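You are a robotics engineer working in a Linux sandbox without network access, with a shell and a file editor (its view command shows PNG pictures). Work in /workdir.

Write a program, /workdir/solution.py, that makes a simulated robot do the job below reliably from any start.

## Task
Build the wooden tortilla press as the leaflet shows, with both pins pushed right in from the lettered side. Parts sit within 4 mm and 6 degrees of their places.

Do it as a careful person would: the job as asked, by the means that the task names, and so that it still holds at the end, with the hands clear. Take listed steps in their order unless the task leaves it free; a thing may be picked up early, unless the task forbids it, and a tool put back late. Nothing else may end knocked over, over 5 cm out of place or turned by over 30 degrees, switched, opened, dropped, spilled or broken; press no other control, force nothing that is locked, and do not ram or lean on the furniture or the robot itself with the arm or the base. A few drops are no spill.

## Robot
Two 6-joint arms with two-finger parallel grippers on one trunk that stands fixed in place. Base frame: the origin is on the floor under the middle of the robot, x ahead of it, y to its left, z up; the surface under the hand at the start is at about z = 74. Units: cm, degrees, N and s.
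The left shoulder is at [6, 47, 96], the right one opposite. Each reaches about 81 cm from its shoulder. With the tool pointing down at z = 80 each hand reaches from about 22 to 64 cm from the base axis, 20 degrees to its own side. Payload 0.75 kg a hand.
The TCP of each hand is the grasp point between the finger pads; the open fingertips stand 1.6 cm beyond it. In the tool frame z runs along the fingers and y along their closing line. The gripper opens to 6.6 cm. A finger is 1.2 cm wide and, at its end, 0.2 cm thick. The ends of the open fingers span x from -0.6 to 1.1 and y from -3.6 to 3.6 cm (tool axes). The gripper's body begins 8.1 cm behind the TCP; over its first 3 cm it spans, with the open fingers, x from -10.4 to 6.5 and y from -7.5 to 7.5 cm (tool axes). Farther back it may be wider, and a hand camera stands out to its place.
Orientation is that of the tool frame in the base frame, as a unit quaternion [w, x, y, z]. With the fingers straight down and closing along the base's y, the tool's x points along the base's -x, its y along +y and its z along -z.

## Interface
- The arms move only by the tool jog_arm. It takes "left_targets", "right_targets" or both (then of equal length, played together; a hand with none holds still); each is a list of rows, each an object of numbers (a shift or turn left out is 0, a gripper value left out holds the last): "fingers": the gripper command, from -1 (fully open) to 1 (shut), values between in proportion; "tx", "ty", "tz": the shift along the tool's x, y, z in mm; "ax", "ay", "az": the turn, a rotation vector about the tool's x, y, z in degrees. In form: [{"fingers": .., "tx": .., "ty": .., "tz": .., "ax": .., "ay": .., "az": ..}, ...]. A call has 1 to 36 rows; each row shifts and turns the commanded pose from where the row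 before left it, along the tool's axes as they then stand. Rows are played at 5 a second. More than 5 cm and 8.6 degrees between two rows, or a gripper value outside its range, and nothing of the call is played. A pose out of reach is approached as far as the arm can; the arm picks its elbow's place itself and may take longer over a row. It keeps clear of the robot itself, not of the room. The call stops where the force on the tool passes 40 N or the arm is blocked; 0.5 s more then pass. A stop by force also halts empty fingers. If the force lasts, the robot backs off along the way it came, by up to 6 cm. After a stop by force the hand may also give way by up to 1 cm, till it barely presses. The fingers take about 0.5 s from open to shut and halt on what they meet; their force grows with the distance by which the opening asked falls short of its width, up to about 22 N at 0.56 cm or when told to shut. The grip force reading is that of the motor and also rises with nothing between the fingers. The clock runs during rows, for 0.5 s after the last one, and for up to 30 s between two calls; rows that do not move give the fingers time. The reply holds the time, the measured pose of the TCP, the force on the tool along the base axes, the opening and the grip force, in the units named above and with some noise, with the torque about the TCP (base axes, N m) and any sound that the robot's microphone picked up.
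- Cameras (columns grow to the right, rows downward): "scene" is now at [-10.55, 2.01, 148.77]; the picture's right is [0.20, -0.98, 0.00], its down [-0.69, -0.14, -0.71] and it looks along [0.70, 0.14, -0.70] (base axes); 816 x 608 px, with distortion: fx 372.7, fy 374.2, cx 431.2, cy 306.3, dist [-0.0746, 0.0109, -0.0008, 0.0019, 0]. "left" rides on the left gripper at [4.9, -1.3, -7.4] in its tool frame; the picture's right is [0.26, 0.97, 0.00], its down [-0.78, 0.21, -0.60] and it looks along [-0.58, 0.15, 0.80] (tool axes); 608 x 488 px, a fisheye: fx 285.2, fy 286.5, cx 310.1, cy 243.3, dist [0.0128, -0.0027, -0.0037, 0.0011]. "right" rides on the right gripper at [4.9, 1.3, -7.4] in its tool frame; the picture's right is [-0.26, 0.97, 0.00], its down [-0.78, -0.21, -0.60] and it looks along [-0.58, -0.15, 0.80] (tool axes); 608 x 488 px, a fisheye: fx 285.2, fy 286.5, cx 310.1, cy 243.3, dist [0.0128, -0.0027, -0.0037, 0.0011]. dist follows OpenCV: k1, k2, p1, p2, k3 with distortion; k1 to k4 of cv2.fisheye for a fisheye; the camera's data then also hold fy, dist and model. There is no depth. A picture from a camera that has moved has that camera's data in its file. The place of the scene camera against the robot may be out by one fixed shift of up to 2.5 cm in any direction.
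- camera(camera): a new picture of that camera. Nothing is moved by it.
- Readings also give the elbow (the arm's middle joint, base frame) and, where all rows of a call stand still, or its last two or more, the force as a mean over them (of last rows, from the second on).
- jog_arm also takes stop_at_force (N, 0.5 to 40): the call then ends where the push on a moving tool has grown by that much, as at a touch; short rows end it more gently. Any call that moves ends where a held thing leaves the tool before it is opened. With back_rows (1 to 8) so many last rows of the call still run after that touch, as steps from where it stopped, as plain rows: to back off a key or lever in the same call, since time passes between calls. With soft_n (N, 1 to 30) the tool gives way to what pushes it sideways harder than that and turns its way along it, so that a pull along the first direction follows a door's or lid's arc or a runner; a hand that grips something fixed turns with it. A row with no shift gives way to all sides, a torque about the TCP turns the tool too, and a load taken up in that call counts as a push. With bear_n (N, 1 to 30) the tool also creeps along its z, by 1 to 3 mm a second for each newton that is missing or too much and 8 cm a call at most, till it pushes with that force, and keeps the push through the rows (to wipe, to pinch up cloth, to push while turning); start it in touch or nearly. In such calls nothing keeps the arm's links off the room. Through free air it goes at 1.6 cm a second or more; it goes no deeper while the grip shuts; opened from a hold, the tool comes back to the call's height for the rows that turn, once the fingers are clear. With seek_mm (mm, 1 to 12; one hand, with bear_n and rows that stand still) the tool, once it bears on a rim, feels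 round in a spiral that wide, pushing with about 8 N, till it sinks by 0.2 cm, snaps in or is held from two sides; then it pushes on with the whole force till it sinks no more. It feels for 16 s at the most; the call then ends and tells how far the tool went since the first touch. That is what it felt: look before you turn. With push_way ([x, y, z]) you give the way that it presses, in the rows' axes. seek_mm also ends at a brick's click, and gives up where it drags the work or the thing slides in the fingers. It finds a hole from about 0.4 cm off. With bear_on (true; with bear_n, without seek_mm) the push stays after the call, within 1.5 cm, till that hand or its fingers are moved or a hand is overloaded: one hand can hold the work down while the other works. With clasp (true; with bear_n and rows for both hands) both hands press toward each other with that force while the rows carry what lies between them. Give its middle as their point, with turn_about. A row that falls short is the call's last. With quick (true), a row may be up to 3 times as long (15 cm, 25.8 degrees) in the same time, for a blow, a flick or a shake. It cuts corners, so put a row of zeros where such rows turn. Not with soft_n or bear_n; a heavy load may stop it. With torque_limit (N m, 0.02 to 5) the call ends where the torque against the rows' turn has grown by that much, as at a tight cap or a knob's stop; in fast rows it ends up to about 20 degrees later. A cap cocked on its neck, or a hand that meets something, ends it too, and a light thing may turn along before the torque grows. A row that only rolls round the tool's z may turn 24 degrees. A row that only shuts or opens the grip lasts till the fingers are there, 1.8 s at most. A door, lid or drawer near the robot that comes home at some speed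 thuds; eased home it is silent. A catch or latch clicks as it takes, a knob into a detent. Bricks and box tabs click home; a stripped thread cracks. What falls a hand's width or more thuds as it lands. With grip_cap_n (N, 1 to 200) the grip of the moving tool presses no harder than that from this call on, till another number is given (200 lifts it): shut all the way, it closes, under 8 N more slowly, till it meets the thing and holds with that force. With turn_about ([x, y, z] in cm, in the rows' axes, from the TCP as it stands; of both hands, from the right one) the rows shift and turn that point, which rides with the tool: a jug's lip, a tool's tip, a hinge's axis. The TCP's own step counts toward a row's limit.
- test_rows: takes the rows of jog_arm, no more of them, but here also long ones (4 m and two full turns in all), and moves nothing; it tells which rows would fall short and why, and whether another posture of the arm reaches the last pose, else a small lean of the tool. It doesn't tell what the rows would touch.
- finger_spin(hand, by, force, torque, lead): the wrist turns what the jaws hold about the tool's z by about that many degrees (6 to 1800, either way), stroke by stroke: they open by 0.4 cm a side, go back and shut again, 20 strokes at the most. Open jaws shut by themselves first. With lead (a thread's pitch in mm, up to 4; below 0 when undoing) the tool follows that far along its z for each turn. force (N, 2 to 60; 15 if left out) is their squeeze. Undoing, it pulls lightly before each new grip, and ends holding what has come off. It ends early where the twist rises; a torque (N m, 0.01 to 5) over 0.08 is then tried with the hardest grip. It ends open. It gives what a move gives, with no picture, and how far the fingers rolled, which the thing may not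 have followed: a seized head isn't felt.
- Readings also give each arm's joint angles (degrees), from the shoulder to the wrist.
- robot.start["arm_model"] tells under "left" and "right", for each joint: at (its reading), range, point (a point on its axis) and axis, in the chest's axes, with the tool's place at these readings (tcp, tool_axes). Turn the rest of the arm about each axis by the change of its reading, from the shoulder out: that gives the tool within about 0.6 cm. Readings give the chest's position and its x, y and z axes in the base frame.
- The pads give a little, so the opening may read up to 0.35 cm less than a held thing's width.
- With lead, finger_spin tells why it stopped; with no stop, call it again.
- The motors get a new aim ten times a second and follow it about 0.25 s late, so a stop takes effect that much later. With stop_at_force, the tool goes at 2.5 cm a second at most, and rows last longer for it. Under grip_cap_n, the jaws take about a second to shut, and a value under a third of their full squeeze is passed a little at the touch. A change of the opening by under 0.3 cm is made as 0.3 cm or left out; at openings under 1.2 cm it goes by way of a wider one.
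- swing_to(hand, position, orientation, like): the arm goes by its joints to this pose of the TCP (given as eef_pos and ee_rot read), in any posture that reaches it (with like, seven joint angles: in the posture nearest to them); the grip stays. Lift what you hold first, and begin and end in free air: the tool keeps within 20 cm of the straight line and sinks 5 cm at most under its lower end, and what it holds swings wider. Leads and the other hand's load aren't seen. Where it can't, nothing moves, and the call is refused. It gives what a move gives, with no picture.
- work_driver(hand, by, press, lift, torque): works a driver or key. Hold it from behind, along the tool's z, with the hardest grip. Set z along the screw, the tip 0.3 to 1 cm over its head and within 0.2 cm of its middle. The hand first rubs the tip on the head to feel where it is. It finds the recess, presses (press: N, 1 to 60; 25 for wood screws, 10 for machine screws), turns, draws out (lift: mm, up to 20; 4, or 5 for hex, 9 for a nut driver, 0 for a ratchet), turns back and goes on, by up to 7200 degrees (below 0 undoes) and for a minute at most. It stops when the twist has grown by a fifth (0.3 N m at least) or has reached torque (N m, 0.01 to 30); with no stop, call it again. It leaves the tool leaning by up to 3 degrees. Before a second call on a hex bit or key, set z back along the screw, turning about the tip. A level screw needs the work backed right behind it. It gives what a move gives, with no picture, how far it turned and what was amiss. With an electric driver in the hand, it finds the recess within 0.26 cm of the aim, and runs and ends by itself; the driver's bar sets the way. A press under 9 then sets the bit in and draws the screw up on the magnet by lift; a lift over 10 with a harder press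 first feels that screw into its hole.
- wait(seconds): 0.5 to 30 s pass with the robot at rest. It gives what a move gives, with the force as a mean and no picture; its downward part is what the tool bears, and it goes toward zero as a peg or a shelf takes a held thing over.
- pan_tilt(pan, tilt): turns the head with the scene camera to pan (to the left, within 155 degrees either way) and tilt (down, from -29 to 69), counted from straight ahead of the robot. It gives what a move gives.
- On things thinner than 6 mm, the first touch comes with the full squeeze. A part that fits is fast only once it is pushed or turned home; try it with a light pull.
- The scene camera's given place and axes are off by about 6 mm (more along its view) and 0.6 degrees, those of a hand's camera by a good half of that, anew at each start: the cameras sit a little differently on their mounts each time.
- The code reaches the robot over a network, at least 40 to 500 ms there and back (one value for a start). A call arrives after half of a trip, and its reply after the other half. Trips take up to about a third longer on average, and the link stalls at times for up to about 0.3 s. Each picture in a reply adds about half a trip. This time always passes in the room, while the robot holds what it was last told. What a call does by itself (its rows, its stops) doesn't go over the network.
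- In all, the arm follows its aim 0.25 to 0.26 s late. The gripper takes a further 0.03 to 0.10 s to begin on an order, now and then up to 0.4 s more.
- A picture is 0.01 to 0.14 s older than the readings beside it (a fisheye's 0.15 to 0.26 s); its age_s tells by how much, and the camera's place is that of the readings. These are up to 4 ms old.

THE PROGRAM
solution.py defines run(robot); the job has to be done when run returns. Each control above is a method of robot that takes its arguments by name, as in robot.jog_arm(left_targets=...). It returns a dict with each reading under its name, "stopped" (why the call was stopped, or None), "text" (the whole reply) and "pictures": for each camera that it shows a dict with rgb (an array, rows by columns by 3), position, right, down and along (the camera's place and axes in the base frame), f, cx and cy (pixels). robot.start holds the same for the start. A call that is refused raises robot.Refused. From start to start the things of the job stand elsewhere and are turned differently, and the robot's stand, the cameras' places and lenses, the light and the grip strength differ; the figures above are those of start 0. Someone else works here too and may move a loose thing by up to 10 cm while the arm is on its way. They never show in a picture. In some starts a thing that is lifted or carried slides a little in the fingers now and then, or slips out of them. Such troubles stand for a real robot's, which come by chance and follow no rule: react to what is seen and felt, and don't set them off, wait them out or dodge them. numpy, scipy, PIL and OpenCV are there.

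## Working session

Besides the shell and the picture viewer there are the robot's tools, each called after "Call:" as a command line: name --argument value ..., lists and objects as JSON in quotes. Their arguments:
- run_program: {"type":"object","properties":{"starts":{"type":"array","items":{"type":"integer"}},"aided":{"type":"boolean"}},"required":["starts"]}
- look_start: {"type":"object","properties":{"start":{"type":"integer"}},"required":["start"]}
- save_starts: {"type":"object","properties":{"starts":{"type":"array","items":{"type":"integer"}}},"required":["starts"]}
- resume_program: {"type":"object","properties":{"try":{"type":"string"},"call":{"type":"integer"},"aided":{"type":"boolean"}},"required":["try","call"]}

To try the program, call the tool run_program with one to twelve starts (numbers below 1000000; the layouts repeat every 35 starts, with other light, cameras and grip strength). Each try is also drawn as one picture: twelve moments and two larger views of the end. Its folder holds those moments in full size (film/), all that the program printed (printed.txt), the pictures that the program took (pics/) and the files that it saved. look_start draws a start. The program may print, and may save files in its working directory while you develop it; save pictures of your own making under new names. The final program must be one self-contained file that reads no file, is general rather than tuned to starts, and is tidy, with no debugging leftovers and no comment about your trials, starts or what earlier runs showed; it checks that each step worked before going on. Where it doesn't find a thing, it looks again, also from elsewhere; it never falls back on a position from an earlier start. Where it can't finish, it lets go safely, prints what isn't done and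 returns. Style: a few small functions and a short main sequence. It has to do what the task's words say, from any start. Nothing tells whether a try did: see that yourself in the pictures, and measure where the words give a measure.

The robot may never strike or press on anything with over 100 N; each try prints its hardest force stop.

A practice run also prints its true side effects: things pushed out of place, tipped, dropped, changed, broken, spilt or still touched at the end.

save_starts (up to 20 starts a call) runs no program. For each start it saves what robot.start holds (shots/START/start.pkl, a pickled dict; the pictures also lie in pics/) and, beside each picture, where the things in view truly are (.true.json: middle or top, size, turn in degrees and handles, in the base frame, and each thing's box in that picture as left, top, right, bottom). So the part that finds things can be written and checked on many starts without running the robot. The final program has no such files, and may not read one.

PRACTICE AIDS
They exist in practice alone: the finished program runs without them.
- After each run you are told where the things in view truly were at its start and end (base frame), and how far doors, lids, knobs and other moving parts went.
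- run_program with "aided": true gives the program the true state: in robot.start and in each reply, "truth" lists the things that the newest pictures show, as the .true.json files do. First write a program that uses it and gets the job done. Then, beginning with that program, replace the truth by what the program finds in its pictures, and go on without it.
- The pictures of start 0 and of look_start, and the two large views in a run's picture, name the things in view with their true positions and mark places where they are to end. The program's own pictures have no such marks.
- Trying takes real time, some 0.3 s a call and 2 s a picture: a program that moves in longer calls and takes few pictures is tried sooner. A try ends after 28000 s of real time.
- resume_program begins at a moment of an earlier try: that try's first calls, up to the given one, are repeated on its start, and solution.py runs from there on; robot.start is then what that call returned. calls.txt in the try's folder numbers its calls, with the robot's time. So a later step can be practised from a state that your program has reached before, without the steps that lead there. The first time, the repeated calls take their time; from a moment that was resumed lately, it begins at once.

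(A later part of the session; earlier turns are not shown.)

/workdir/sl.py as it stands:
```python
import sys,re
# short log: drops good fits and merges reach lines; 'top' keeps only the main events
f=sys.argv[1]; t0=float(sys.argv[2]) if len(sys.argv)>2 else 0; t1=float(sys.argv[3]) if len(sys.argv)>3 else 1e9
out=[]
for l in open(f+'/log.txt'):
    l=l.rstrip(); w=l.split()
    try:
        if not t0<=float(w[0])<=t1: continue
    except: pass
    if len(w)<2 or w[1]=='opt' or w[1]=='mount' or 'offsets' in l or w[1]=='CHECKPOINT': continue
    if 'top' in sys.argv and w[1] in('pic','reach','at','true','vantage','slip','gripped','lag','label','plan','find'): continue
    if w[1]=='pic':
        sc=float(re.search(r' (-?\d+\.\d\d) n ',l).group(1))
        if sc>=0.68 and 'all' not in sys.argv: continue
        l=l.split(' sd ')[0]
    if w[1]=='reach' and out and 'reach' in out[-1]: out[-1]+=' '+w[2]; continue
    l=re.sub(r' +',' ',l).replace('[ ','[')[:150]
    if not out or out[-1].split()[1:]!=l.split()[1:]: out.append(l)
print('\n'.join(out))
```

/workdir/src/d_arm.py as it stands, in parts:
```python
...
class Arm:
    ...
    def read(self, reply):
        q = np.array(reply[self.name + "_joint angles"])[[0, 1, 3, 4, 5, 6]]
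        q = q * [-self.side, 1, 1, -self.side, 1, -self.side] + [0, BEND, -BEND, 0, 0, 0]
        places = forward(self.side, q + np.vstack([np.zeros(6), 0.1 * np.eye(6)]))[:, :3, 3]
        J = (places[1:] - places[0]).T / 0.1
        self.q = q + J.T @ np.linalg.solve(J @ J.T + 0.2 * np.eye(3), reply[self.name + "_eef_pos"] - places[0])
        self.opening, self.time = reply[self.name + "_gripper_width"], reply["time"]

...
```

```bash
cd /workdir && python3 sl.py runs/021_start53 0 1700 top | cut -c1-140 | awk '!s[$0]++' | head -120
```

```text
 0.0 left mount 0.92 [0.3 -0.07 -0.52 -0.05 -0. 0.05]
 0.0 right mount 0.91 [-0.18 0.09 0.48 0.05 -0. -0.05]
 9.7 rival tall post 0.84 own 0.94
 9.7 rival short post 0.62 own 0.91
 9.7 rival tall post 0.82 own 0.93
 9.7 rival short post 0.65 own 0.90
 33.6 rival tall post 0.53 own 0.76
 38.0 rival tall post 0.59 own 0.73
 55.5 rival tall post 0.71 own 0.90
 59.7 rival tall post 0.71 own 0.89
 65.9 rival tall post 0.84 own 0.95
 65.9 rival short post 0.63 own 0.92
 65.9 rival tall post 0.82 own 0.94
 65.9 rival short post 0.66 own 0.90
 65.9 hop tall post right 0.17 inf [41.8 -7.22] [37.8 -23.22] [0.4 0. 9. 0. -0. 0. ]
 76.9 rival tall post 0.52 own 0.77
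 79.4 rival tall post 0.54 own 0.78
 110.5 rival tall post 0.63 own 0.83
 116.5 rival tall post 0.82 own 0.95
 116.5 rival short post 0.63 own 0.92
 116.5 rival tall post 0.82 own 0.94
 116.5 rival short post 0.66 own 0.91
 116.5 drag base left [11. 0. 3.2 0. -0. 0. ] [54.31 7.89 169.93] [48.31 7.89 -145.07] 4
 161.3 rival tall post 0.82 own 0.95
 161.3 rival short post 0.64 own 0.92
 161.3 rival tall post 0.82 own 0.94
 161.3 rival short post 0.67 own 0.90
 161.3 drag base right [10.21 0. 3.3 23.49 -0. 178.46] [48.76 7.66 -148.16] [40.76 1.66 -88.16] 5
 204.2 rival tall post 0.82 own 0.95
 204.2 rival short post 0.64 own 0.93
 204.2 rival tall post 0.82 own 0.94
 204.2 rival short post 0.66 own 0.90
 204.2 drag base left [-10.2 0. 3.2 0. -0. 0. ] [41.98 1.51 -92.26] [41.98 1.51 -77.26] 2
 240.0 rival tall post 0.82 own 0.95
 240.0 rival short post 0.64 own 0.93
 240.0 rival tall post 0.82 own 0.94
 240.0 rival short post 0.67 own 0.90
 240.0 drag base left [-10.2 0. 3.2 0. -0. 0. ] [41.09 1.39 -80.7 ] [43.09 3.39 -80.7 ] 2
 274.2 rival tall post 0.82 own 0.95
 274.2 rival short post 0.64 own 0.93
 274.2 rival tall post 0.82 own 0.94
 274.2 rival short post 0.67 own 0.91
 274.2 drag base left [-10.2 0. 3.2 0. -0. 0. ] [41.94 3.02 -82.68] [41.94 1.02 -67.68] 2
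 309.2 rival tall post 0.82 own 0.95
 309.2 rival short post 0.64 own 0.93
 309.2 rival tall post 0.82 own 0.94
 309.2 rival short post 0.67 own 0.91
 309.2 drag base left [-10.2 0. 3.2 0. -0. 0. ] [41.07 0.65 -70.77] [43.07 2.65 -70.77] 2
 340.9 rival tall post 0.82 own 0.95
 340.9 rival short post 0.65 own 0.93
 340.9 rival tall post 0.82 own 0.94
 340.9 rival short post 0.67 own 0.91
 340.9 choose short post 1 0.00 left [59.13 49.3 74.01] [0.4 0. 6.2 0. -0. 0. ] [-9.8 3.15 1.2 0. 0. 0. ]
 351.4 rival short post 0.42 own 0.72
 353.9 rival short post 0.46 own 0.74
 402.3 SEATED short post 1 [-0.28 -0.1 0.03] [-0.9 1.6 1.8]
 407.6 rival tall post 0.82 own 0.95
 407.6 rival short post 0.65 own 0.93
 407.6 rival tall post 0.82 own 0.94
 407.6 choose short post 2 0.00 left [42.12 23.88 73.99] [-0.4 0. 6.2 0. -0. 180. ] [-9.8 -3.15 1.2 -0. -0. -180. ]
 414.9 rival short post 0.55 own 0.81
 417.3 rival short post 0.53 own 0.81
 455.6 SEATED short post 2 [-0.02 0.04 0.02] [-0.9 0. 1. ]
 460.9 rival tall post 0.82 own 0.95
 460.9 rival tall post 0.82 own 0.94
 460.9 choose tall post 1 0.12 right [38.01 -23.45 73.93] [0.39 0. 9.07 0. -10. 0. ] [9.8 3.15 1.2 -0. -0. 180. ]
 469.2 rival tall post 0.62 own 0.83
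 471.6 rival tall post 0.64 own 0.84
 511.8 SEATED tall post 1 [0.03 0.02 0.02] [-0. -0.1 0.1]
 517.7 rival tall post 0.82 own 0.94
 517.7 choose tall post 2 0.67 right [59.44 -8.37 73.92] [-0.35 0. 9.2 46.59 -0. 173.87] [9.8 -3.15 1.2 -0. -0. -0. ]
 526.8 rival tall post 0.66 own 0.89
 529.0 rival tall post 0.67 own 0.89
 550.3 CAUGHT tall post 2 2.80
 556.0 edge in -1
 565.1 CAUGHT tall post 2 2.80
 573.9 edge in 1
 583.8 CAUGHT tall post 2 2.80
 620.6 SEATED tall post 2 [0.13 0.01 -0.01] [0.4 -0.9 -0. ]
 626.4 drag plate left [3.62 0. 4.44 31.26 -0. 177.27] [67.16 33.95 179.44] [47.16 33.95 -150.56] 11
 670.6 choose plate 0.71 left [47.01 34.16 73.97] [-1.06 0. 4.13 -38.96 0. 175.73] [0. -0. 2.8 -0. 0. -0. ]
 752.6 SEATED plate [-0.14 -0.04 -0.07] [-0.5 0.2 -0.1]
 765.7 poke short post 1 [-0.02 0.23 -0.09]
 812.2 INSPECT short1 0.47 short2 0.32 tall1 0.47 tall2 0.31 plate 0.66
 817.8 poke plate [-0.23 -0.11 -0.03]
 863.6 INSPECT short1 0.42 short2 0.26 tall1 0.53 tall2 0.32 plate 0.29
 869.1 choose pin 1 0.73 right [48.39 -17.41 76.14] [-1.01 0. 0.8 0. -15. 0. ] [-9.8 -4.25 6.5 11.77 11.77 89.44]
 931.8 CAUGHT pin 1 5.80
 944.9 CAUGHT pin 1 1.70
 972.7 SEATED pin 1 [-0.03 0.31 -0. ] [0. 0.3 1. ]
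 983.9 drag lever right [9.6 0. 2. 0. -0. 180. ] [66.17 -35.19 -170.05] [62.17 -35.19 -140.05] 3
1019.9 choose lever 0.30 right [62.61 -35.5 74.02] [2.28 0. 1.86 0. 20. 0. ] [-1.55 0. 8. 0. 0. 0. ]
1085.5 SEATED lever [0.09 0.22 -0.08] [-0.3 0.2 -0.3]
1098.2 poke tall post 1 [0.17 0.24 -0.13]
1098.2 TROUBLE the fingers can't get at the tall post
1098.2 poke lever [0.09 0.22 -0.08]
1157.7 INSPECT short1 0.46 short2 0.46 tall1 0.59 tall2 0.31 plate 0.27 pin1 0.29 lever 0.22
1163.5 choose pin 2 0.01 right [48.46 -23.65 76.14] [-1. 0. 0.67 0. 5. 0. ] [9.8 -4.25 9.3 0. 0. 90. ]
1218.2 CAUGHT pin 2 1.70
1272.8 TROUBLE pin 2 does not go in
1298.7 poke tall post 2 [-0.02 0.05 0.32]
1355.5 INSPECT short1 0.37 short2 0.43 tall1 0.43 tall2 0.45 plate 0.54 pin1 0.26 lever 0.79
1361.4 poke lever [0.26 0.14 0.11]
1416.9 INSPECT short1 0.37 short2 0.46 tall1 0.49 tall2 0.43 plate 0.54 pin1 0.26 lever 0.69
1422.9 poke lever [0.22 0.16 0.04]
1479.7 INSPECT short1 0.37 short2 0.44 tall1 0.53 tall2 0.45 plate 0.61 pin1 0.20 lever 0.66
1485.5 poke plate [0.09 -0.13 -0.19]
1485.5 TROUBLE the fingers can't get at the plate
1485.5 choose pin 2 0.00 right [48.54 -23.57 76.23] [-1. 0. 0.7 0. -0. 0. ] [9.8 -4.25 9.3 0. 0. 90. ]
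1538.8 CAUGHT pin 2 8
1567.5 CAUGHT pin 2 1.70
1619.0 TROUBLE pin 2 does not go in
1643.1 poke tall post 2 [0.29 0.06 0.18]
```

```bash
cd /workdir && python3 sl.py runs/021_start50 0 1700 top | cut -c1-140 | grep -v rival | head -70
```

```text
 0.0 left mount 0.85 [-0.13 -0.34 -0.3 -0.08 -0. 0.08]
 0.0 right mount 0.92 [-0.1 0.11 -0.16 0.05 0. -0.04]
 60.3 hop tall post right 0.56 inf [37.94 -25.04] [33.94 -37.04] [0. 0.4 9. 0. -0. 90. ]
 95.7 hop tall post right 0.63 inf [32.22 -18.25] [52.22 -30.25] [0.4 0. 9. 0. -0. 0. ]
 134.3 drag lever right [-3.6 0. 2. 0. -0. 0. ] [46.68 -7.17 -1.57] [32.68 -17.17 103.43] 8
 176.6 drag base left [10.25 0. 3. -46.59 0. 173.87] [51.75 12.33 155.19] [41.75 4.33 -69.81] 10
 227.6 hop tall post right 0.04 inf [34.05 -37.21] [34.05 -41.21] [0.4 0. 9. 0. -0. 0. ]
 276.0 drag lever right [-3.6 0. 2. 0. -0. 0. ] [32.97 -17.4 103.62] [34.97 -25.4 133.62] 5
 311.2 drag base left [-10.2 0. 3.2 0. -0. 0. ] [42.74 5.26 -79.13] [38.74 1.26 -94.13] 3
 340.7 drag base left [-10.2 0. 3.2 0. -0. 0. ] [39.61 2.02 -92.29] [43.61 4.02 -77.29] 3
 370.4 drag base left [-10.2 0. 3.2 0. -0. 0. ] [42.42 3.52 -81.34] [38.42 1.52 -96.34] 3
 401.7 drag base left [-10.2 0. 3.2 0. -0. 0. ] [39.51 2. -92.85] [43.51 6. -77.85] 3
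 431.6 drag base left [-10.2 0. 3.2 0. -0. 0. ] [42.36 5.48 -81.66] [38.36 1.48 -96.66] 3
 461.1 drag base left [-10.2 0. 3.2 0. -0. 0. ] [39.49 2.14 -94.33] [45.49 6.14 -79.33] 4
 491.0 drag base left [-10.2 0. 3.2 0. -0. 0. ] [44.19 5.45 -83.37] [42.19 5.45 -68.37] 2
 520.7 choose short post 1 0.00 left [35.8 40.84 73.73] [-0.4 0. 6.2 0. -0. 180. ] [-9.8 3.15 1.2 -0. -0. -180. ]
 561.2 SEATED short post 1 [-0.08 -0.01 -0.02] [0.2 -0.4 0. ]
 565.9 choose short post 2 0.00 left [43.37 30.67 74.44] [0.4 0. 6.2 0. -0. 0. ] [-9.8 -3.15 1.2 0. 0. 0. ]
 609.9 SEATED short post 2 [-0.01 0.02 -0.02] [0.3 0.2 -0.1]
 615.0 choose tall post 1 0.40 right [52.66 -30.47 73.83] [0.38 0. 9.14 0. -20. 0. ] [9.8 3.15 1.2 -0. 0. 180. ]
 657.4 SEATED tall post 1 [0.03 0.08 0.05] [-0.3 -0.7 -1.9]
 663.0 choose tall post 2 0.00 right [34.1 -41.53 74.03] [0.4 0. 9. 0. -0. 0. ] [9.8 -3.15 1.2 0. 0. 180. ]
 699.0 CAUGHT tall post 2 2.80
 708.7 edge in -1
 729.9 SEATED tall post 2 [0.04 -0.06 0.01] [0. 0.2 -0.2]
 735.3 choose plate 0.77 left [53.68 47.77 73.57] [-1.08 0. 4.16 -31.26 0. 177.27] [0. 0. 2.8 -0. -0. 0. ]
 793.2 CAUGHT plate 2.50
 804.6 edge in -1
 830.3 SEATED plate [-0.03 -0.08 -0.05] [-0.2 0.2 0.5]
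 842.6 poke tall post 1 [0.2 0.31 -0.13]
 893.1 INSPECT short1 0.25 short2 0.38 tall1 0.33 tall2 0.20 plate 0.24
 898.3 choose pin 1 0.90 right [46.76 -20.81 76.21] [-1.02 0. 0.84 0. -20. 0. ] [-9.8 -4.25 6.5 11.77 11.77 89.44]
 964.2 SEATED pin 1 [-0.11 -0.1 -0. ] [0. 0.2 0.7]
 974.6 drag lever right [9.69 0. 1.74 -61.56 0. 169.14] [35.35 -25.53 133.14] [37.35 -27.53 118.14] 2
1004.8 choose lever 0.81 right [37.22 -27.04 74. ] [2.26 0. 1.83 0. 25. 0. ] [-1.55 0. 8. 0. -0. 0. ]
1052.3 CAUGHT lever 2.30
1066.8 edge in -1
1090.6 SEATED lever [0.09 0.17 -0.06] [-0.3 0.3 -0.3]
1102.7 poke tall post 1 [0.1 0.24 -0.13]
1158.0 INSPECT short1 0.51 short2 0.32 tall1 0.51 tall2 0.29 plate 0.25 pin1 0.34 lever 0.44
1163.2 choose pin 2 0.53 right [49.02 -14.65 76.13] [-1. 0. 0.7 0. -0. 0. ] [9.8 -4.25 9.3 0. 0. 90. ]
1237.4 SEATED pin 2 [0.11 0.27 -0.01] [-0. -0. -0.7]
1277.8 INSPECT short1 0.53 short2 0.34 tall1 0.78 tall2 0.25 plate 0.18 pin1 0.20 lever 1.09 pin2 0.05
1283.2 poke tall post 1 [0.04 0.31 0.03]
1283.2 TROUBLE the fingers can't get at the tall post
1283.2 poke lever [0.24 0.37 0.04]
1333.2 INSPECT short1 0.50 short2 0.40 tall1 0.69 tall2 0.36 plate 0.21 pin1 0.46 lever 0.66 pin2 0.24
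1338.6 poke lever [0.25 0.08 0.04]
1391.3 INSPECT short1 0.44 short2 0.45 tall1 0.61 tall2 0.29 plate 0.20 pin1 0.39 lever 0.59 pin2 0.23
1396.5 real s 3472.88
```

```bash
cd /workdir && python3 - <<'EOF'
s=open('sl.py').read()
s=s.replace("w[1]=='opt'","w[1]=='rival'").replace("[:150]","[:190]")
open('sl.py','w').write(s)
EOF
python3 sl.py runs/021_start53 905 985 | grep -v " pic " | cut -c1-200; echo; python3 sl.py runs/021_start53 1195 1240 | grep -v " pic "| cut -c1-200
```

```text
 905.9 reach 0.19 0.05
 907.1 true pi -9.80 -10.49 6.50 (e -0.08 -0.04 0.11) y0 t91 | sh -9.76 -3.19 4.80 (e -0.16 0.01 0.10) y0 t0 | pl -1.51 -0.16 5.40 (e -0.08 0.07 0.00) y0 t0 | sh -9.79 3.20 4.80 (e -0.11 0.0
 907.1 at [-0.06 -9.58 0.13] [0. -0.2 0. ] base [42.42 2.17 -72.86] [-0.11 -0.02] [0.11 -0.09] [-0.1 0.07] F [3. 8. -2.]
 909.4 reach 0.16 0.18 0.19 0.14
 912.9 true pi -9.80 -10.49 6.30 (e -0.08 -0.06 -0.11) y0 t91 | sh -9.76 -3.19 4.80 (e -0.16 0.01 0.10) y0 t0 | pl -1.51 -0.16 5.40 (e -0.07 0.06 0.00) y0 t0 | sh -9.79 3.20 4.80 (e -0.10 0.
 912.9 at [-0.15 -9.61 -0.68] [-0.3 3.7 -0.3] base [42.44 2.14 -72.95] [-0.11 -0.02] [0.12 -0.09] [-0.09 0.07] F [3. 11. -4.]
 916.2 reach 0.00
 916.2 true pi -9.67 -10.43 6.70 (e -0.10 -0.08 -0.06) y0 t95 | sh -9.76 -3.19 4.80 (e -0.16 0.01 0.09) y0 t0 | pl -1.51 -0.16 5.40 (e -0.06 0.06 -0.00) y0 t0 | sh -9.79 3.20 4.80 (e -0.09 0
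 916.2 at [0.01 -9.55 0.19] [0.8 -0.5 0.2] base [42.46 2.13 -72.97] [-0.11 -0.02] [0.13 -0.1 ] [-0.08 0.06] F [2. 9. -4.]
 918.7 reach 0.19 0.13 0.11 0.11
 922.1 true pi -9.64 -10.33 6.60 (e -0.04 -0.05 -0.09) y0 t94 | sh -9.76 -3.19 4.80 (e -0.15 0.01 0.09) y0 t0 | pl -1.51 -0.16 5.40 (e -0.06 0.06 -0.00) y0 t0 | sh -9.79 3.20 4.80 (e -0.08 0
 922.1 at [0.12 -9.42 0.02] [-0. -0.2 -0.1] base [42.47 2.12 -73.03] [-0.11 -0.02] [0.13 -0.1 ] [-0.07 0.06] F [-1. -1. 0.]
 925.2 true pi -9.73 -9.26 6.40 (e -0.03 -0.04 -0.18) y0 t93 | sh -9.73 -3.09 5.00 (e -0.09 -0.00 -0.08) y-1 t1 | pl -1.51 -0.16 5.40 (e -0.06 0.11 -0.02) y-1 t0 | sh -9.79 3.20 4.80 (e -0.0
 925.2 at [-0.05 -8.41 -0.38] [-0.5 1. -0.1] base [42.46 2.14 -73.1 ] [0.01 0.07] [0.13 -0.05] [-0.06 0.05] F [-4. -9. 1.]
 928.6 true pi -9.70 -8.12 6.40 (e -0.00 -0.10 -0.23) y0 t92 | sh -9.73 -3.09 4.90 (e -0.07 0.01 0.02) y-1 t2 | pl -1.61 -0.14 5.40 (e 0.07 0.13 -0.04) y-1 t0 | sh -9.79 3.20 4.80 (e -0.05 -
 928.6 at [-0.02 -7.39 -0.66] [-0.7 3.3 -0.7] base [42.46 2.15 -73.14] [0.05 0.08] [0.17 0.03] [-0.04 0.04] F [-4. -10. 2.]
 931.8 true pi -9.69 -7.08 6.40 (e 0.01 -0.30 -0.23) y-1 t92 | sh -9.73 -3.09 4.90 (e -0.02 -0.04 -0.02) y0 t2 | pl -1.61 -0.14 5.40 (e 0.13 0.11 -0.08) y-1 t0 | sh -9.79 3.20 4.80 (e -0.04 
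 931.8 at [-0.06 -6.48 -0.64] [0.4 3. -0.7] base [42.47 2.16 -73.26] [0.09 0.03] [0.22 -0.04] [-0.03 0.03] F [-5. -12. 2.]
 931.8 CAUGHT pin 1 5.80
 934.5 true pi -9.79 -8.09 6.50 (e 0.10 -0.09 -0.14) y-1 t92 | sh -9.76 -3.19 4.90 (e 0.00 -0.02 -0.02) y-1 t2 | pl -1.61 -0.14 5.40 (e 0.14 0.15 -0.10) y-1 t0 | sh -9.79 3.20 4.80 (e -0.05 
 934.5 at [0.01 -7.26 -0.23] [1.6 0.7 -1. ] base [42.46 2.16 -73.15] [0.1 -0.09] [0.23 0.05] [-0.04 0.05] F [5. 13. -6.]
 937.9 true pi -9.67 -6.66 6.40 (e -0.01 -0.35 -0.38) y0 t91 | sh -9.73 -3.09 4.90 (e -0.07 -0.01 -0.07) y0 t1 | pl -1.61 -0.14 5.40 (e 0.14 0.14 -0.11) y-1 t0 | sh -9.79 3.20 4.80 (e -0.04 
 937.9 at [-0.13 -6.17 -1.13] [3.3 6.8 -0.7] base [42.46 2.17 -73.15] [0.02 0.04] [0.23 0.01] [-0.04 0.05] F [-3. -11. 1.]
 941.5 true pi -9.83 -5.47 6.40 (e -0.00 -0.35 -0.40) y-1 t92 | sh -9.82 -3.06 4.80 (e 0.00 -0.02 0.02) y0 t0 | pl -1.61 -0.14 5.40 (e 0.16 0.15 -0.12) y-1 t0 | sh -9.79 3.20 4.80 (e -0.02 0
 941.5 at [-0.23 -5.01 -1.19] [3.9 6.9 -1.3] base [42.46 2.18 -73.2 ] [-0.01 0.06] [0.25 0.04] [-0.02 0.05] F [-5. -13. 2.]
 944.9 true pi -9.88 -5.07 6.40 (e -0.15 -0.15 -0.54) y-1 t93 | sh -9.84 -3.11 4.90 (e -0.06 0.02 -0.08) y0 t1 | pl -1.65 0.06 5.50 (e 0.11 0.07 -0.21) y-1 t0 | sh -9.79 3.22 4.90 (e -0.00 0
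 944.9 at [-0.29 -4.51 -1.26] [3.3 6.1 -1.6] base [42.58 2.26 -73.65] [-0.11 0.04] [0.17 0.25] [-0.01 0.23] F [-8. -13. 4.]
 944.9 CAUGHT pin 1 1.70
 948.1 true pi -9.79 -5.83 6.40 (e -0.04 -0.27 -0.25) y0 t91 | sh -9.74 -3.14 4.80 (e -0.11 -0.01 0.03) y0 t0 | pl -1.65 0.06 5.40 (e 0.10 0.03 -0.13) y-1 t0 | sh -9.82 3.13 4.80 (e -0.03 0.
 948.1 at [-0.14 -5.31 -0.9 ] [3.1 5.4 -1. ] base [42.58 2.25 -73.76] [-0.05 -0.01] [0.15 0.19] [-0.06 0.04] F [5. 14. -5.]
 951.1 true pi -9.73 -4.91 6.40 (e -0.05 -0.20 -0.23) y0 t91 | sh -9.74 -3.14 4.80 (e -0.10 0.02 0.04) y0 t0 | pl -1.65 0.06 5.40 (e 0.11 0.02 -0.13) y-1 t0 | sh -9.82 3.13 4.80 (e -0.02 0.0
 951.1 at [-0.12 -4.32 -0.8 ] [2.5 4.7 -0.7] base [42.59 2.25 -73.75] [-0.02 0.02] [0.17 0.17] [-0.06 0.02] F [-4. -10. 2.]
 954.4 true pi -9.66 -3.58 6.40 (e -0.12 -0.18 -0.24) y0 t91 | sh -9.74 -3.14 4.80 (e -0.08 0.02 0.04) y0 t0 | pl -1.65 0.06 5.40 (e 0.10 0.01 -0.13) y-1 t0 | sh -9.82 3.13 4.80 (e -0.04 0.0
 954.4 at [-0.12 -2.97 -0.81] [2.8 4.8 -0.7] base [42.61 2.24 -73.74] [-0.02 0.01] [0.16 0.16] [-0.07 0.02] F [-5. -11. 1.]
 957.8 true pi -9.67 -2.53 6.40 (e -0.12 -0.17 -0.22) y0 t91 | sh -9.74 -3.14 4.80 (e -0.08 0.03 0.04) y0 t0 | pl -1.65 0.06 5.40 (e 0.13 0.01 -0.12) y-1 t0 | sh -9.82 3.13 4.80 (e -0.02 0.0
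 957.8 at [-0.14 -1.91 -0.76] [2.6 4.5 -0.7] base [42.61 2.24 -73.73] [-0.02 0.03] [0.18 0.16] [-0.05 0.01] F [-6. -12. 1.]
 961.0 true pi -9.81 -1.56 6.50 (e -0.03 -0.03 -0.32) y0 t91 | sh -9.74 -3.14 4.80 (e -0.07 0.09 0.04) y0 t0 | pl -1.65 0.06 5.40 (e 0.13 0.04 -0.12) y-1 t0 | sh -9.82 3.13 4.80 (e -0.02 0.0
 961.0 at [-0.17 -0.87 -0.8 ] [2.8 4.7 -1. ] base [42.6 2.25 -73.54] [-0.01 0.1 ] [0.18 0.23] [-0.04 0.05] F [-6. -13. 3.]
 963.9 true pi -9.81 -0.83 6.50 (e -0.06 -0.04 -0.29) y0 t91 | sh -9.74 -3.14 4.80 (e -0.06 0.09 0.04) y0 t0 | pl -1.65 0.06 5.40 (e 0.12 0.06 -0.11) y-1 t0 | sh -9.79 3.22 4.80 (e -0.05 -0.
 963.9 at [-0.2 -0.15 -0.74] [2.7 4.5 -0.9] base [42.59 2.25 -73.69] [0.01 0.1 ] [0.17 0.23] [-0.05 0.07] F [-6. -13. 2.]
 966.3 true pi -9.75 -0.64 6.50 (e -0.12 -0.07 -0.25) y0 t91 | sh -9.74 -3.14 4.80 (e -0.09 0.07 0.06) y0 t0 | pl -1.65 0.06 5.40 (e 0.12 0.06 -0.10) y-1 t0 | sh -9.79 3.22 4.80 (e -0.05 -0.
 966.3 at [-0.17 0.01 -0.68] [2.7 4.3 -0.9] base [42.56 2.27 -73.79] [-0.03 0.09] [0.17 0.24] [-0.05 0.06] F [-7. -14. 2.]
 972.7 SEATED pin 1 [-0.03 0.31 -0. ] [0. 0.3 1. ]
 983.9 label -1 1.95 0.47
 983.9 plan lever here 9.00 best 0.30 onward 1.11
 983.9 drag lever right [9.6 0. 2. 0. -0. 180. ] [66.17 -35.19 -170.05] [62.17 -35.19 -140.05] 3

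1195.3 reach 0.41 0.24 0.35 0.17
1198.7 true pi 9.77 -10.19 9.30 (e 0.04 -0.01 0.20) y0 t91 | ta 9.82 -3.13 6.20 (e 0.05 0.06 0.11) y0 t0 | le -1.70 -0.14 9.30 (e 0.25 0.12 0.03) y1 t0 | ta 9.74 3.14 6.20 (e 0.21 0.13 -0.01
1198.7 at [-0.08 -9.4 0.24] [0.1 -0.3 0.1] base [42.39 2.63 -73.37] [0.08 0.12] [0.09 0.09] [0.13 0.15] F [-1. -2. -2.]
1200.9 reach 0.11 0.08
1202.0 true pi 9.89 -10.12 9.10 (e -0.01 -0.00 0.18) y0 t90 | ta 9.82 -3.13 6.20 (e 0.05 0.05 0.11) y0 t0 | le -1.70 -0.14 9.30 (e 0.24 0.11 0.03) y1 t0 | ta 9.74 3.14 6.20 (e 0.21 0.12 -0.0
1202.0 at [0.01 -9.31 -0.03] [0.2 0.1 -0.1] base [42.36 2.67 -73.37] [0.08 0.1 ] [0.09 0.07] [0.13 0.14] F [6. 8. -4.]
1205.1 true pi 9.96 -8.79 9.10 (e 0.04 -0.01 0.16) y0 t91 | ta 9.91 -3.16 6.30 (e 0.07 0.05 0.02) y0 t0 | le -1.70 -0.14 9.30 (e 0.24 0.13 0.03) y1 t0 | ta 9.77 3.23 6.30 (e 0.19 0.01 -0.10)
1205.1 at [0.11 -8. -0.05] [-0.4 0.1 -0.5] base [42.32 2.71 -73.21] [0.2 0.07] [0.08 0.13] [0.13 0.11] F [-6. -7. 0.]
1208.2 true pi 9.95 -7.74 9.20 (e 0.08 -0.06 0.13) y0 t91 | ta 9.91 -3.16 6.30 (e 0.07 0.06 0.02) y0 t0 | le -1.70 -0.14 9.30 (e 0.25 0.13 0.04) y1 t0 | ta 9.87 3.20 6.20 (e 0.10 0.03 -0.00)
1208.2 at [0.14 -7.02 -0. ] [-0.3 0.3 -0.4] base [42.28 2.74 -73.12] [0.17 0.08] [0.1 0.14] [0.14 0.1 ] F [-6. -6. 0.]
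1211.2 true pi 9.84 -6.67 9.20 (e 0.06 0.15 0.17) y0 t91 | ta 9.82 -3.13 6.20 (e 0.14 0.10 0.16) y0 t0 | le -1.70 -0.14 9.30 (e 0.27 0.17 0.04) y1 t0 | ta 9.77 3.23 6.30 (e 0.19 0.07 -0.10) 
1211.2 at [-0.01 -5.82 -0.06] [-0.3 1.3 -0.1] base [42.28 2.76 -73.28] [0.12 0.18] [0.11 0.22] [0.14 0.18] F [-6. -7. -0.]
1214.6 true pi 9.76 -5.50 9.20 (e 0.11 0.18 0.09) y0 t92 | ta 9.85 -3.03 6.30 (e 0.05 0.17 0.10) y0 t2 | le -1.58 -0.07 9.30 (e 0.22 0.16 0.06) y2 t0 | ta 9.80 3.33 6.30 (e 0.21 0.12 -0.10) 
1214.6 at [-0.01 -4.81 -0.12] [-0. 1.1 -0.3] base [42.27 2.78 -73.28] [0.05 0.4 ] [0.19 0.37] [0.18 0.4 ] F [-8. -9. 3.]
1218.2 true pi 9.56 -5.52 9.30 (e 0.17 0.36 -0.00) y-3 t92 | ta 9.73 -3.06 6.30 (e 0.11 0.26 0.14) y-1 t2 | le -1.61 -0.11 9.30 (e 0.27 0.20 0.08) y1 t0 | ta 9.78 3.24 6.30 (e 0.28 0.27 -0.0
1218.2 at [0.02 -4.73 -0.17] [-0.4 1.7 -1.8] base [42.55 3. -72.05] [-0.04 0.5 ] [0.2 0.43] [0.23 0.49] F [-11. -11. 3.]
1218.2 CAUGHT pin 2 1.70
1221.6 true pi 9.82 -6.66 9.20 (e 0.12 0.40 0.15) y-2 t93 | ta 9.83 -3.40 6.30 (e 0.09 0.24 0.18) y0 t2 | le -1.45 -0.26 9.30 (e 0.24 0.15 0.10) y-1 t0 | ta 9.84 3.11 6.20 (e 0.20 0.21 0.03)
1221.6 at [0.02 -5.26 -0.04] [-0.6 1. -0.9] base [42.56 3.01 -72.05] [0.08 -0.05] [0.34 -0.16] [0.19 0.21] F [4. 5. -4.]
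1224.8 true pi 9.79 -6.12 9.10 (e 0.05 0.26 0.16) y-2 t94 | ta 9.95 -3.02 6.30 (e -0.04 0.17 0.20) y0 t1 | le -1.42 -0.17 9.30 (e 0.24 0.16 0.11) y2 t0 | ta 9.87 3.21 6.30 (e 0.20 0.11 -0.03
1224.8 at [-0.01 -5.26 -0.07] [-0.7 0.2 -1.6] base [42.71 3.11 -71.38] [0.04 0.36] [0.36 0.21] [0.2 0.19] F [-12. -10. 3.]
1224.8 CAUGHT pin 2 1.70
1228.0 true pi 10.11 -7.07 9.10 (e 0.00 0.21 0.24) y-1 t93 | ta 9.99 -3.24 6.30 (e 0.05 0.10 0.21) y0 t2 | le -1.26 -0.33 9.30 (e 0.21 0.17 0.12) y0 t0 | ta 9.87 3.21 6.20 (e 0.21 0.08 0.10)
1228.0 at [0.03 -5.85 0.03] [-0.6 0.2 -0.8] base [42.71 3.09 -71.32] [0.21 -0.03] [0.5 -0.2] [0.18 0.16] F [7. 10. -3.]
1231.4 true pi 9.49 -6.54 9.10 (e 0.03 0.23 0.19) y-2 t94 | ta 9.65 -3.00 6.30 (e 0.08 0.15 0.23) y-1 t2 | le -1.74 -0.14 9.30 (e 0.39 0.13 0.10) y1 t0 | ta 9.77 3.19 6.30 (e 0.33 0.11 0.02)
1231.4 at [-0.08 -5.69 0.02] [-0.8 -0.2 -2. ] base [42.88 3.26 -70.35] [-0.22 0.35] [0.2 0.19] [0.19 0.19] F [-11. -10. 3.]
1231.4 CAUGHT pin 2 1.70
1234.7 true pi 9.73 -7.69 9.10 (e 0.05 0.16 0.27) y-1 t94 | ta 9.77 -3.26 6.30 (e 0.10 0.07 0.22) y0 t2 | le -1.49 -0.33 9.30 (e 0.22 0.16 0.11) y0 t0 | ta 9.77 3.19 6.20 (e 0.32 0.09 0.15) 
1234.7 at [-0.05 -6.46 0.17] [-1.1 -1. -1.2] base [42.89 3.23 -70.29] [-0. -0.11] [0.28 -0.22] [0.17 0.15] F [8. 9. -4.]
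1238.2 true pi 9.93 -6.17 9.10 (e -0.06 0.23 0.28) y-1 t93 | ta 9.84 -3.07 6.20 (e 0.03 0.13 0.33) y0 t0 | le -1.52 -0.11 9.30 (e 0.29 0.07 0.11) y2 t0 | ta 9.80 3.29 6.30 (e 0.27 0.07 0.08)
1238.2 at [-0.01 -5.26 0.09] [-1. -0. -0.7] base [42.91 3.25 -70.25] [-0. 0.23] [0.32 0.21] [0.14 0.27] F [-7. -7. 1.]
```

```bash
cd /workdir && grep " pic " runs/021_start53/log.txt | awk '$1>880 && $1<917' | cut -c1-150 | sed 's/  */ /g' | grep "pin"; grep " pic " runs/021_start53/log.txt | awk '$1>912 && $1<913' | sed 's/  */ /g'| cut -c1-150 ; grep "plan base" runs/021_start50/log.txt
```

```text
 890.3 pic 160 pin 0.89 n 108 e [-0.04 -0.03 0.03 0.01 2.72 -0.03] sd [0.03 0.01 0.03 1.03 0.82 0.19]
 901.8 pic 161 pin 0.82 n 110 e [-0.02 0. 0.03 0.04 0.28 -0.17] sd [0.03 0.01 0.03 1.05 0.67 0.16]
 901.8 pic 162 pin 0.87 n 100 e [-0.12 0.02 0.11 0.09 -2.01 0.27] sd [0.03 0.05 0.03 1.06 0.25 0.26]
 907.1 pic 163 pin 0.80 n 110 e [ 0.01 -0. -0.02 0.07 0.29 -0.08] sd [0.03 0.01 0.03 1.06 0.48 0.13]
 907.1 pic 163 pin 0.79 n 110 e [-0.03 0.01 -0.03 0.14 2.99 -0.56] sd [0.04 0.01 0.03 2.16 0.92 0.21]
 907.1 pic 164 pin 0.86 n 100 e [ 0.02 -0.02 0.09 0.01 -0.34 0.09] sd [0.02 0.05 0.02 1.07 0.23 0.25]
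 912.9 pic 165 pin 0.77 n 110 e [-0.01 -0. -0.02 0.13 0.51 -0.17] sd [0.03 0.01 0.03 1.07 0.49 0.13]
 912.9 pic 165 pin 0.82 n 110 e [-0.09 -0. -0.07 0.48 6.84 -1.11] sd [0.04 0.01 0.03 2.16 0.85 0.2 ]
 912.9 pic 166 pin 0.68 n 98 e [ 0.09 -0.07 0.14 -0.89 -2.8 0.56] sd [0.03 0.05 0.03 2.12 0.28 0.31]
 916.2 pic 167 pin 0.83 n 108 e [-0.02 0.02 -0.03 0.16 0.24 -0.05] sd [0.03 0.01 0.03 2.03 0.49 0.13]
 916.2 pic 168 pin 0.63 n 100 e [ 0.05 -0.04 0.07 0.55 -1.08 0.18] sd [0.03 0.05 0.02 2.01 0.24 0.25]
 912.9 pic 165 pin 0.77 n 110 e [-0.01 -0. -0.02 0.13 0.51 -0.17] sd [0.03 0.01 0.03 1.07 0.49 0.13]
 912.9 pic 165 pin 0.82 n 110 e [-0.09 -0. -0.07 0.48 6.84 -1.11] sd [0.04 0.01 0.03 2.16 0.85 0.2 ]
 912.9 pic 166 plate 0.82 n 268 e [ 0.08 0.06 0.1 -0.1 -0.02 0.15] sd [0.05 0.02 0.03 0.13 0.11 0.13]
 912.9 pic 166 base 0.85 n 192 e [-0.05 -0.01 0.05 -0.01 0.11 -0.15] sd [0.03 0.03 0.03 0.15 0.15 0.12]
 912.9 pic 166 tall post 0.81 n 122 e [-0.01 -0. 0.04 0.01 -0.05 -0.11] sd [0.05 0.03 0.03 0.21 0.26 0.33]
 912.9 pic 166 short post 0.87 n 97 e [-0. -0.03 -0.01 -0.22 0.03 -0.1 ] sd [0.05 0.02 0.03 0.2 0.24 0.28]
 912.9 pic 166 tall post 0.90 n 94 e [ 0.01 -0.04 0.02 0.21 -0.08 -0.06] sd [0.05 0.03 0.03 0.2 0.22 0.27]
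 912.9 pic 166 short post 0.90 n 91 e [ 0.02 0.01 0.04 -0.01 0.01 0.04] sd [0.06 0.04 0.03 0.28 0.32 0.28]
 912.9 pic 165 plate 0.89 n 73 e [-0.04 0. -0.14 -0.13 0.03 -0.03] sd [0.03 0.07 0.03 0.18 0.2 0.2 ]
 912.9 pic 165 short post 0.87 n 65 e [ 0.06 0.01 -0.03 -0.06 0.06 0.05] sd [0.02 0.06 0.02 0.25 0.22 0.32]
 912.9 pic 166 pin 0.68 n 98 e [ 0.09 -0.07 0.14 -0.89 -2.8 0.56] sd [0.03 0.05 0.03 2.12 0.28 0.31]
  60.3 plan base here inf best 2.49 onward 3.99
  95.7 plan base here inf best 2.52 onward 4.22
 134.3 plan base here inf best 2.50 onward 4.20
 176.6 plan base here inf best 2.50 onward 3.68
 227.6 plan base here inf best 2.35 onward 3.41
 276.0 plan base here inf best 2.35 onward 3.41
 311.2 plan base here inf best 2.35 onward 3.15
 340.7 plan base here inf best 2.69 onward 3.48
 370.4 plan base here inf best 2.34 onward 3.13
 401.7 plan base here inf best 3.36 onward 4.16
 431.6 plan base here inf best 2.35 onward 3.15
 461.1 plan base here inf best 4.27 onward 5.11
 491.0 plan base here inf best 3.30 onward 4.05
 520.7 plan base here 2.57 best 2.57 onward 2.57
```

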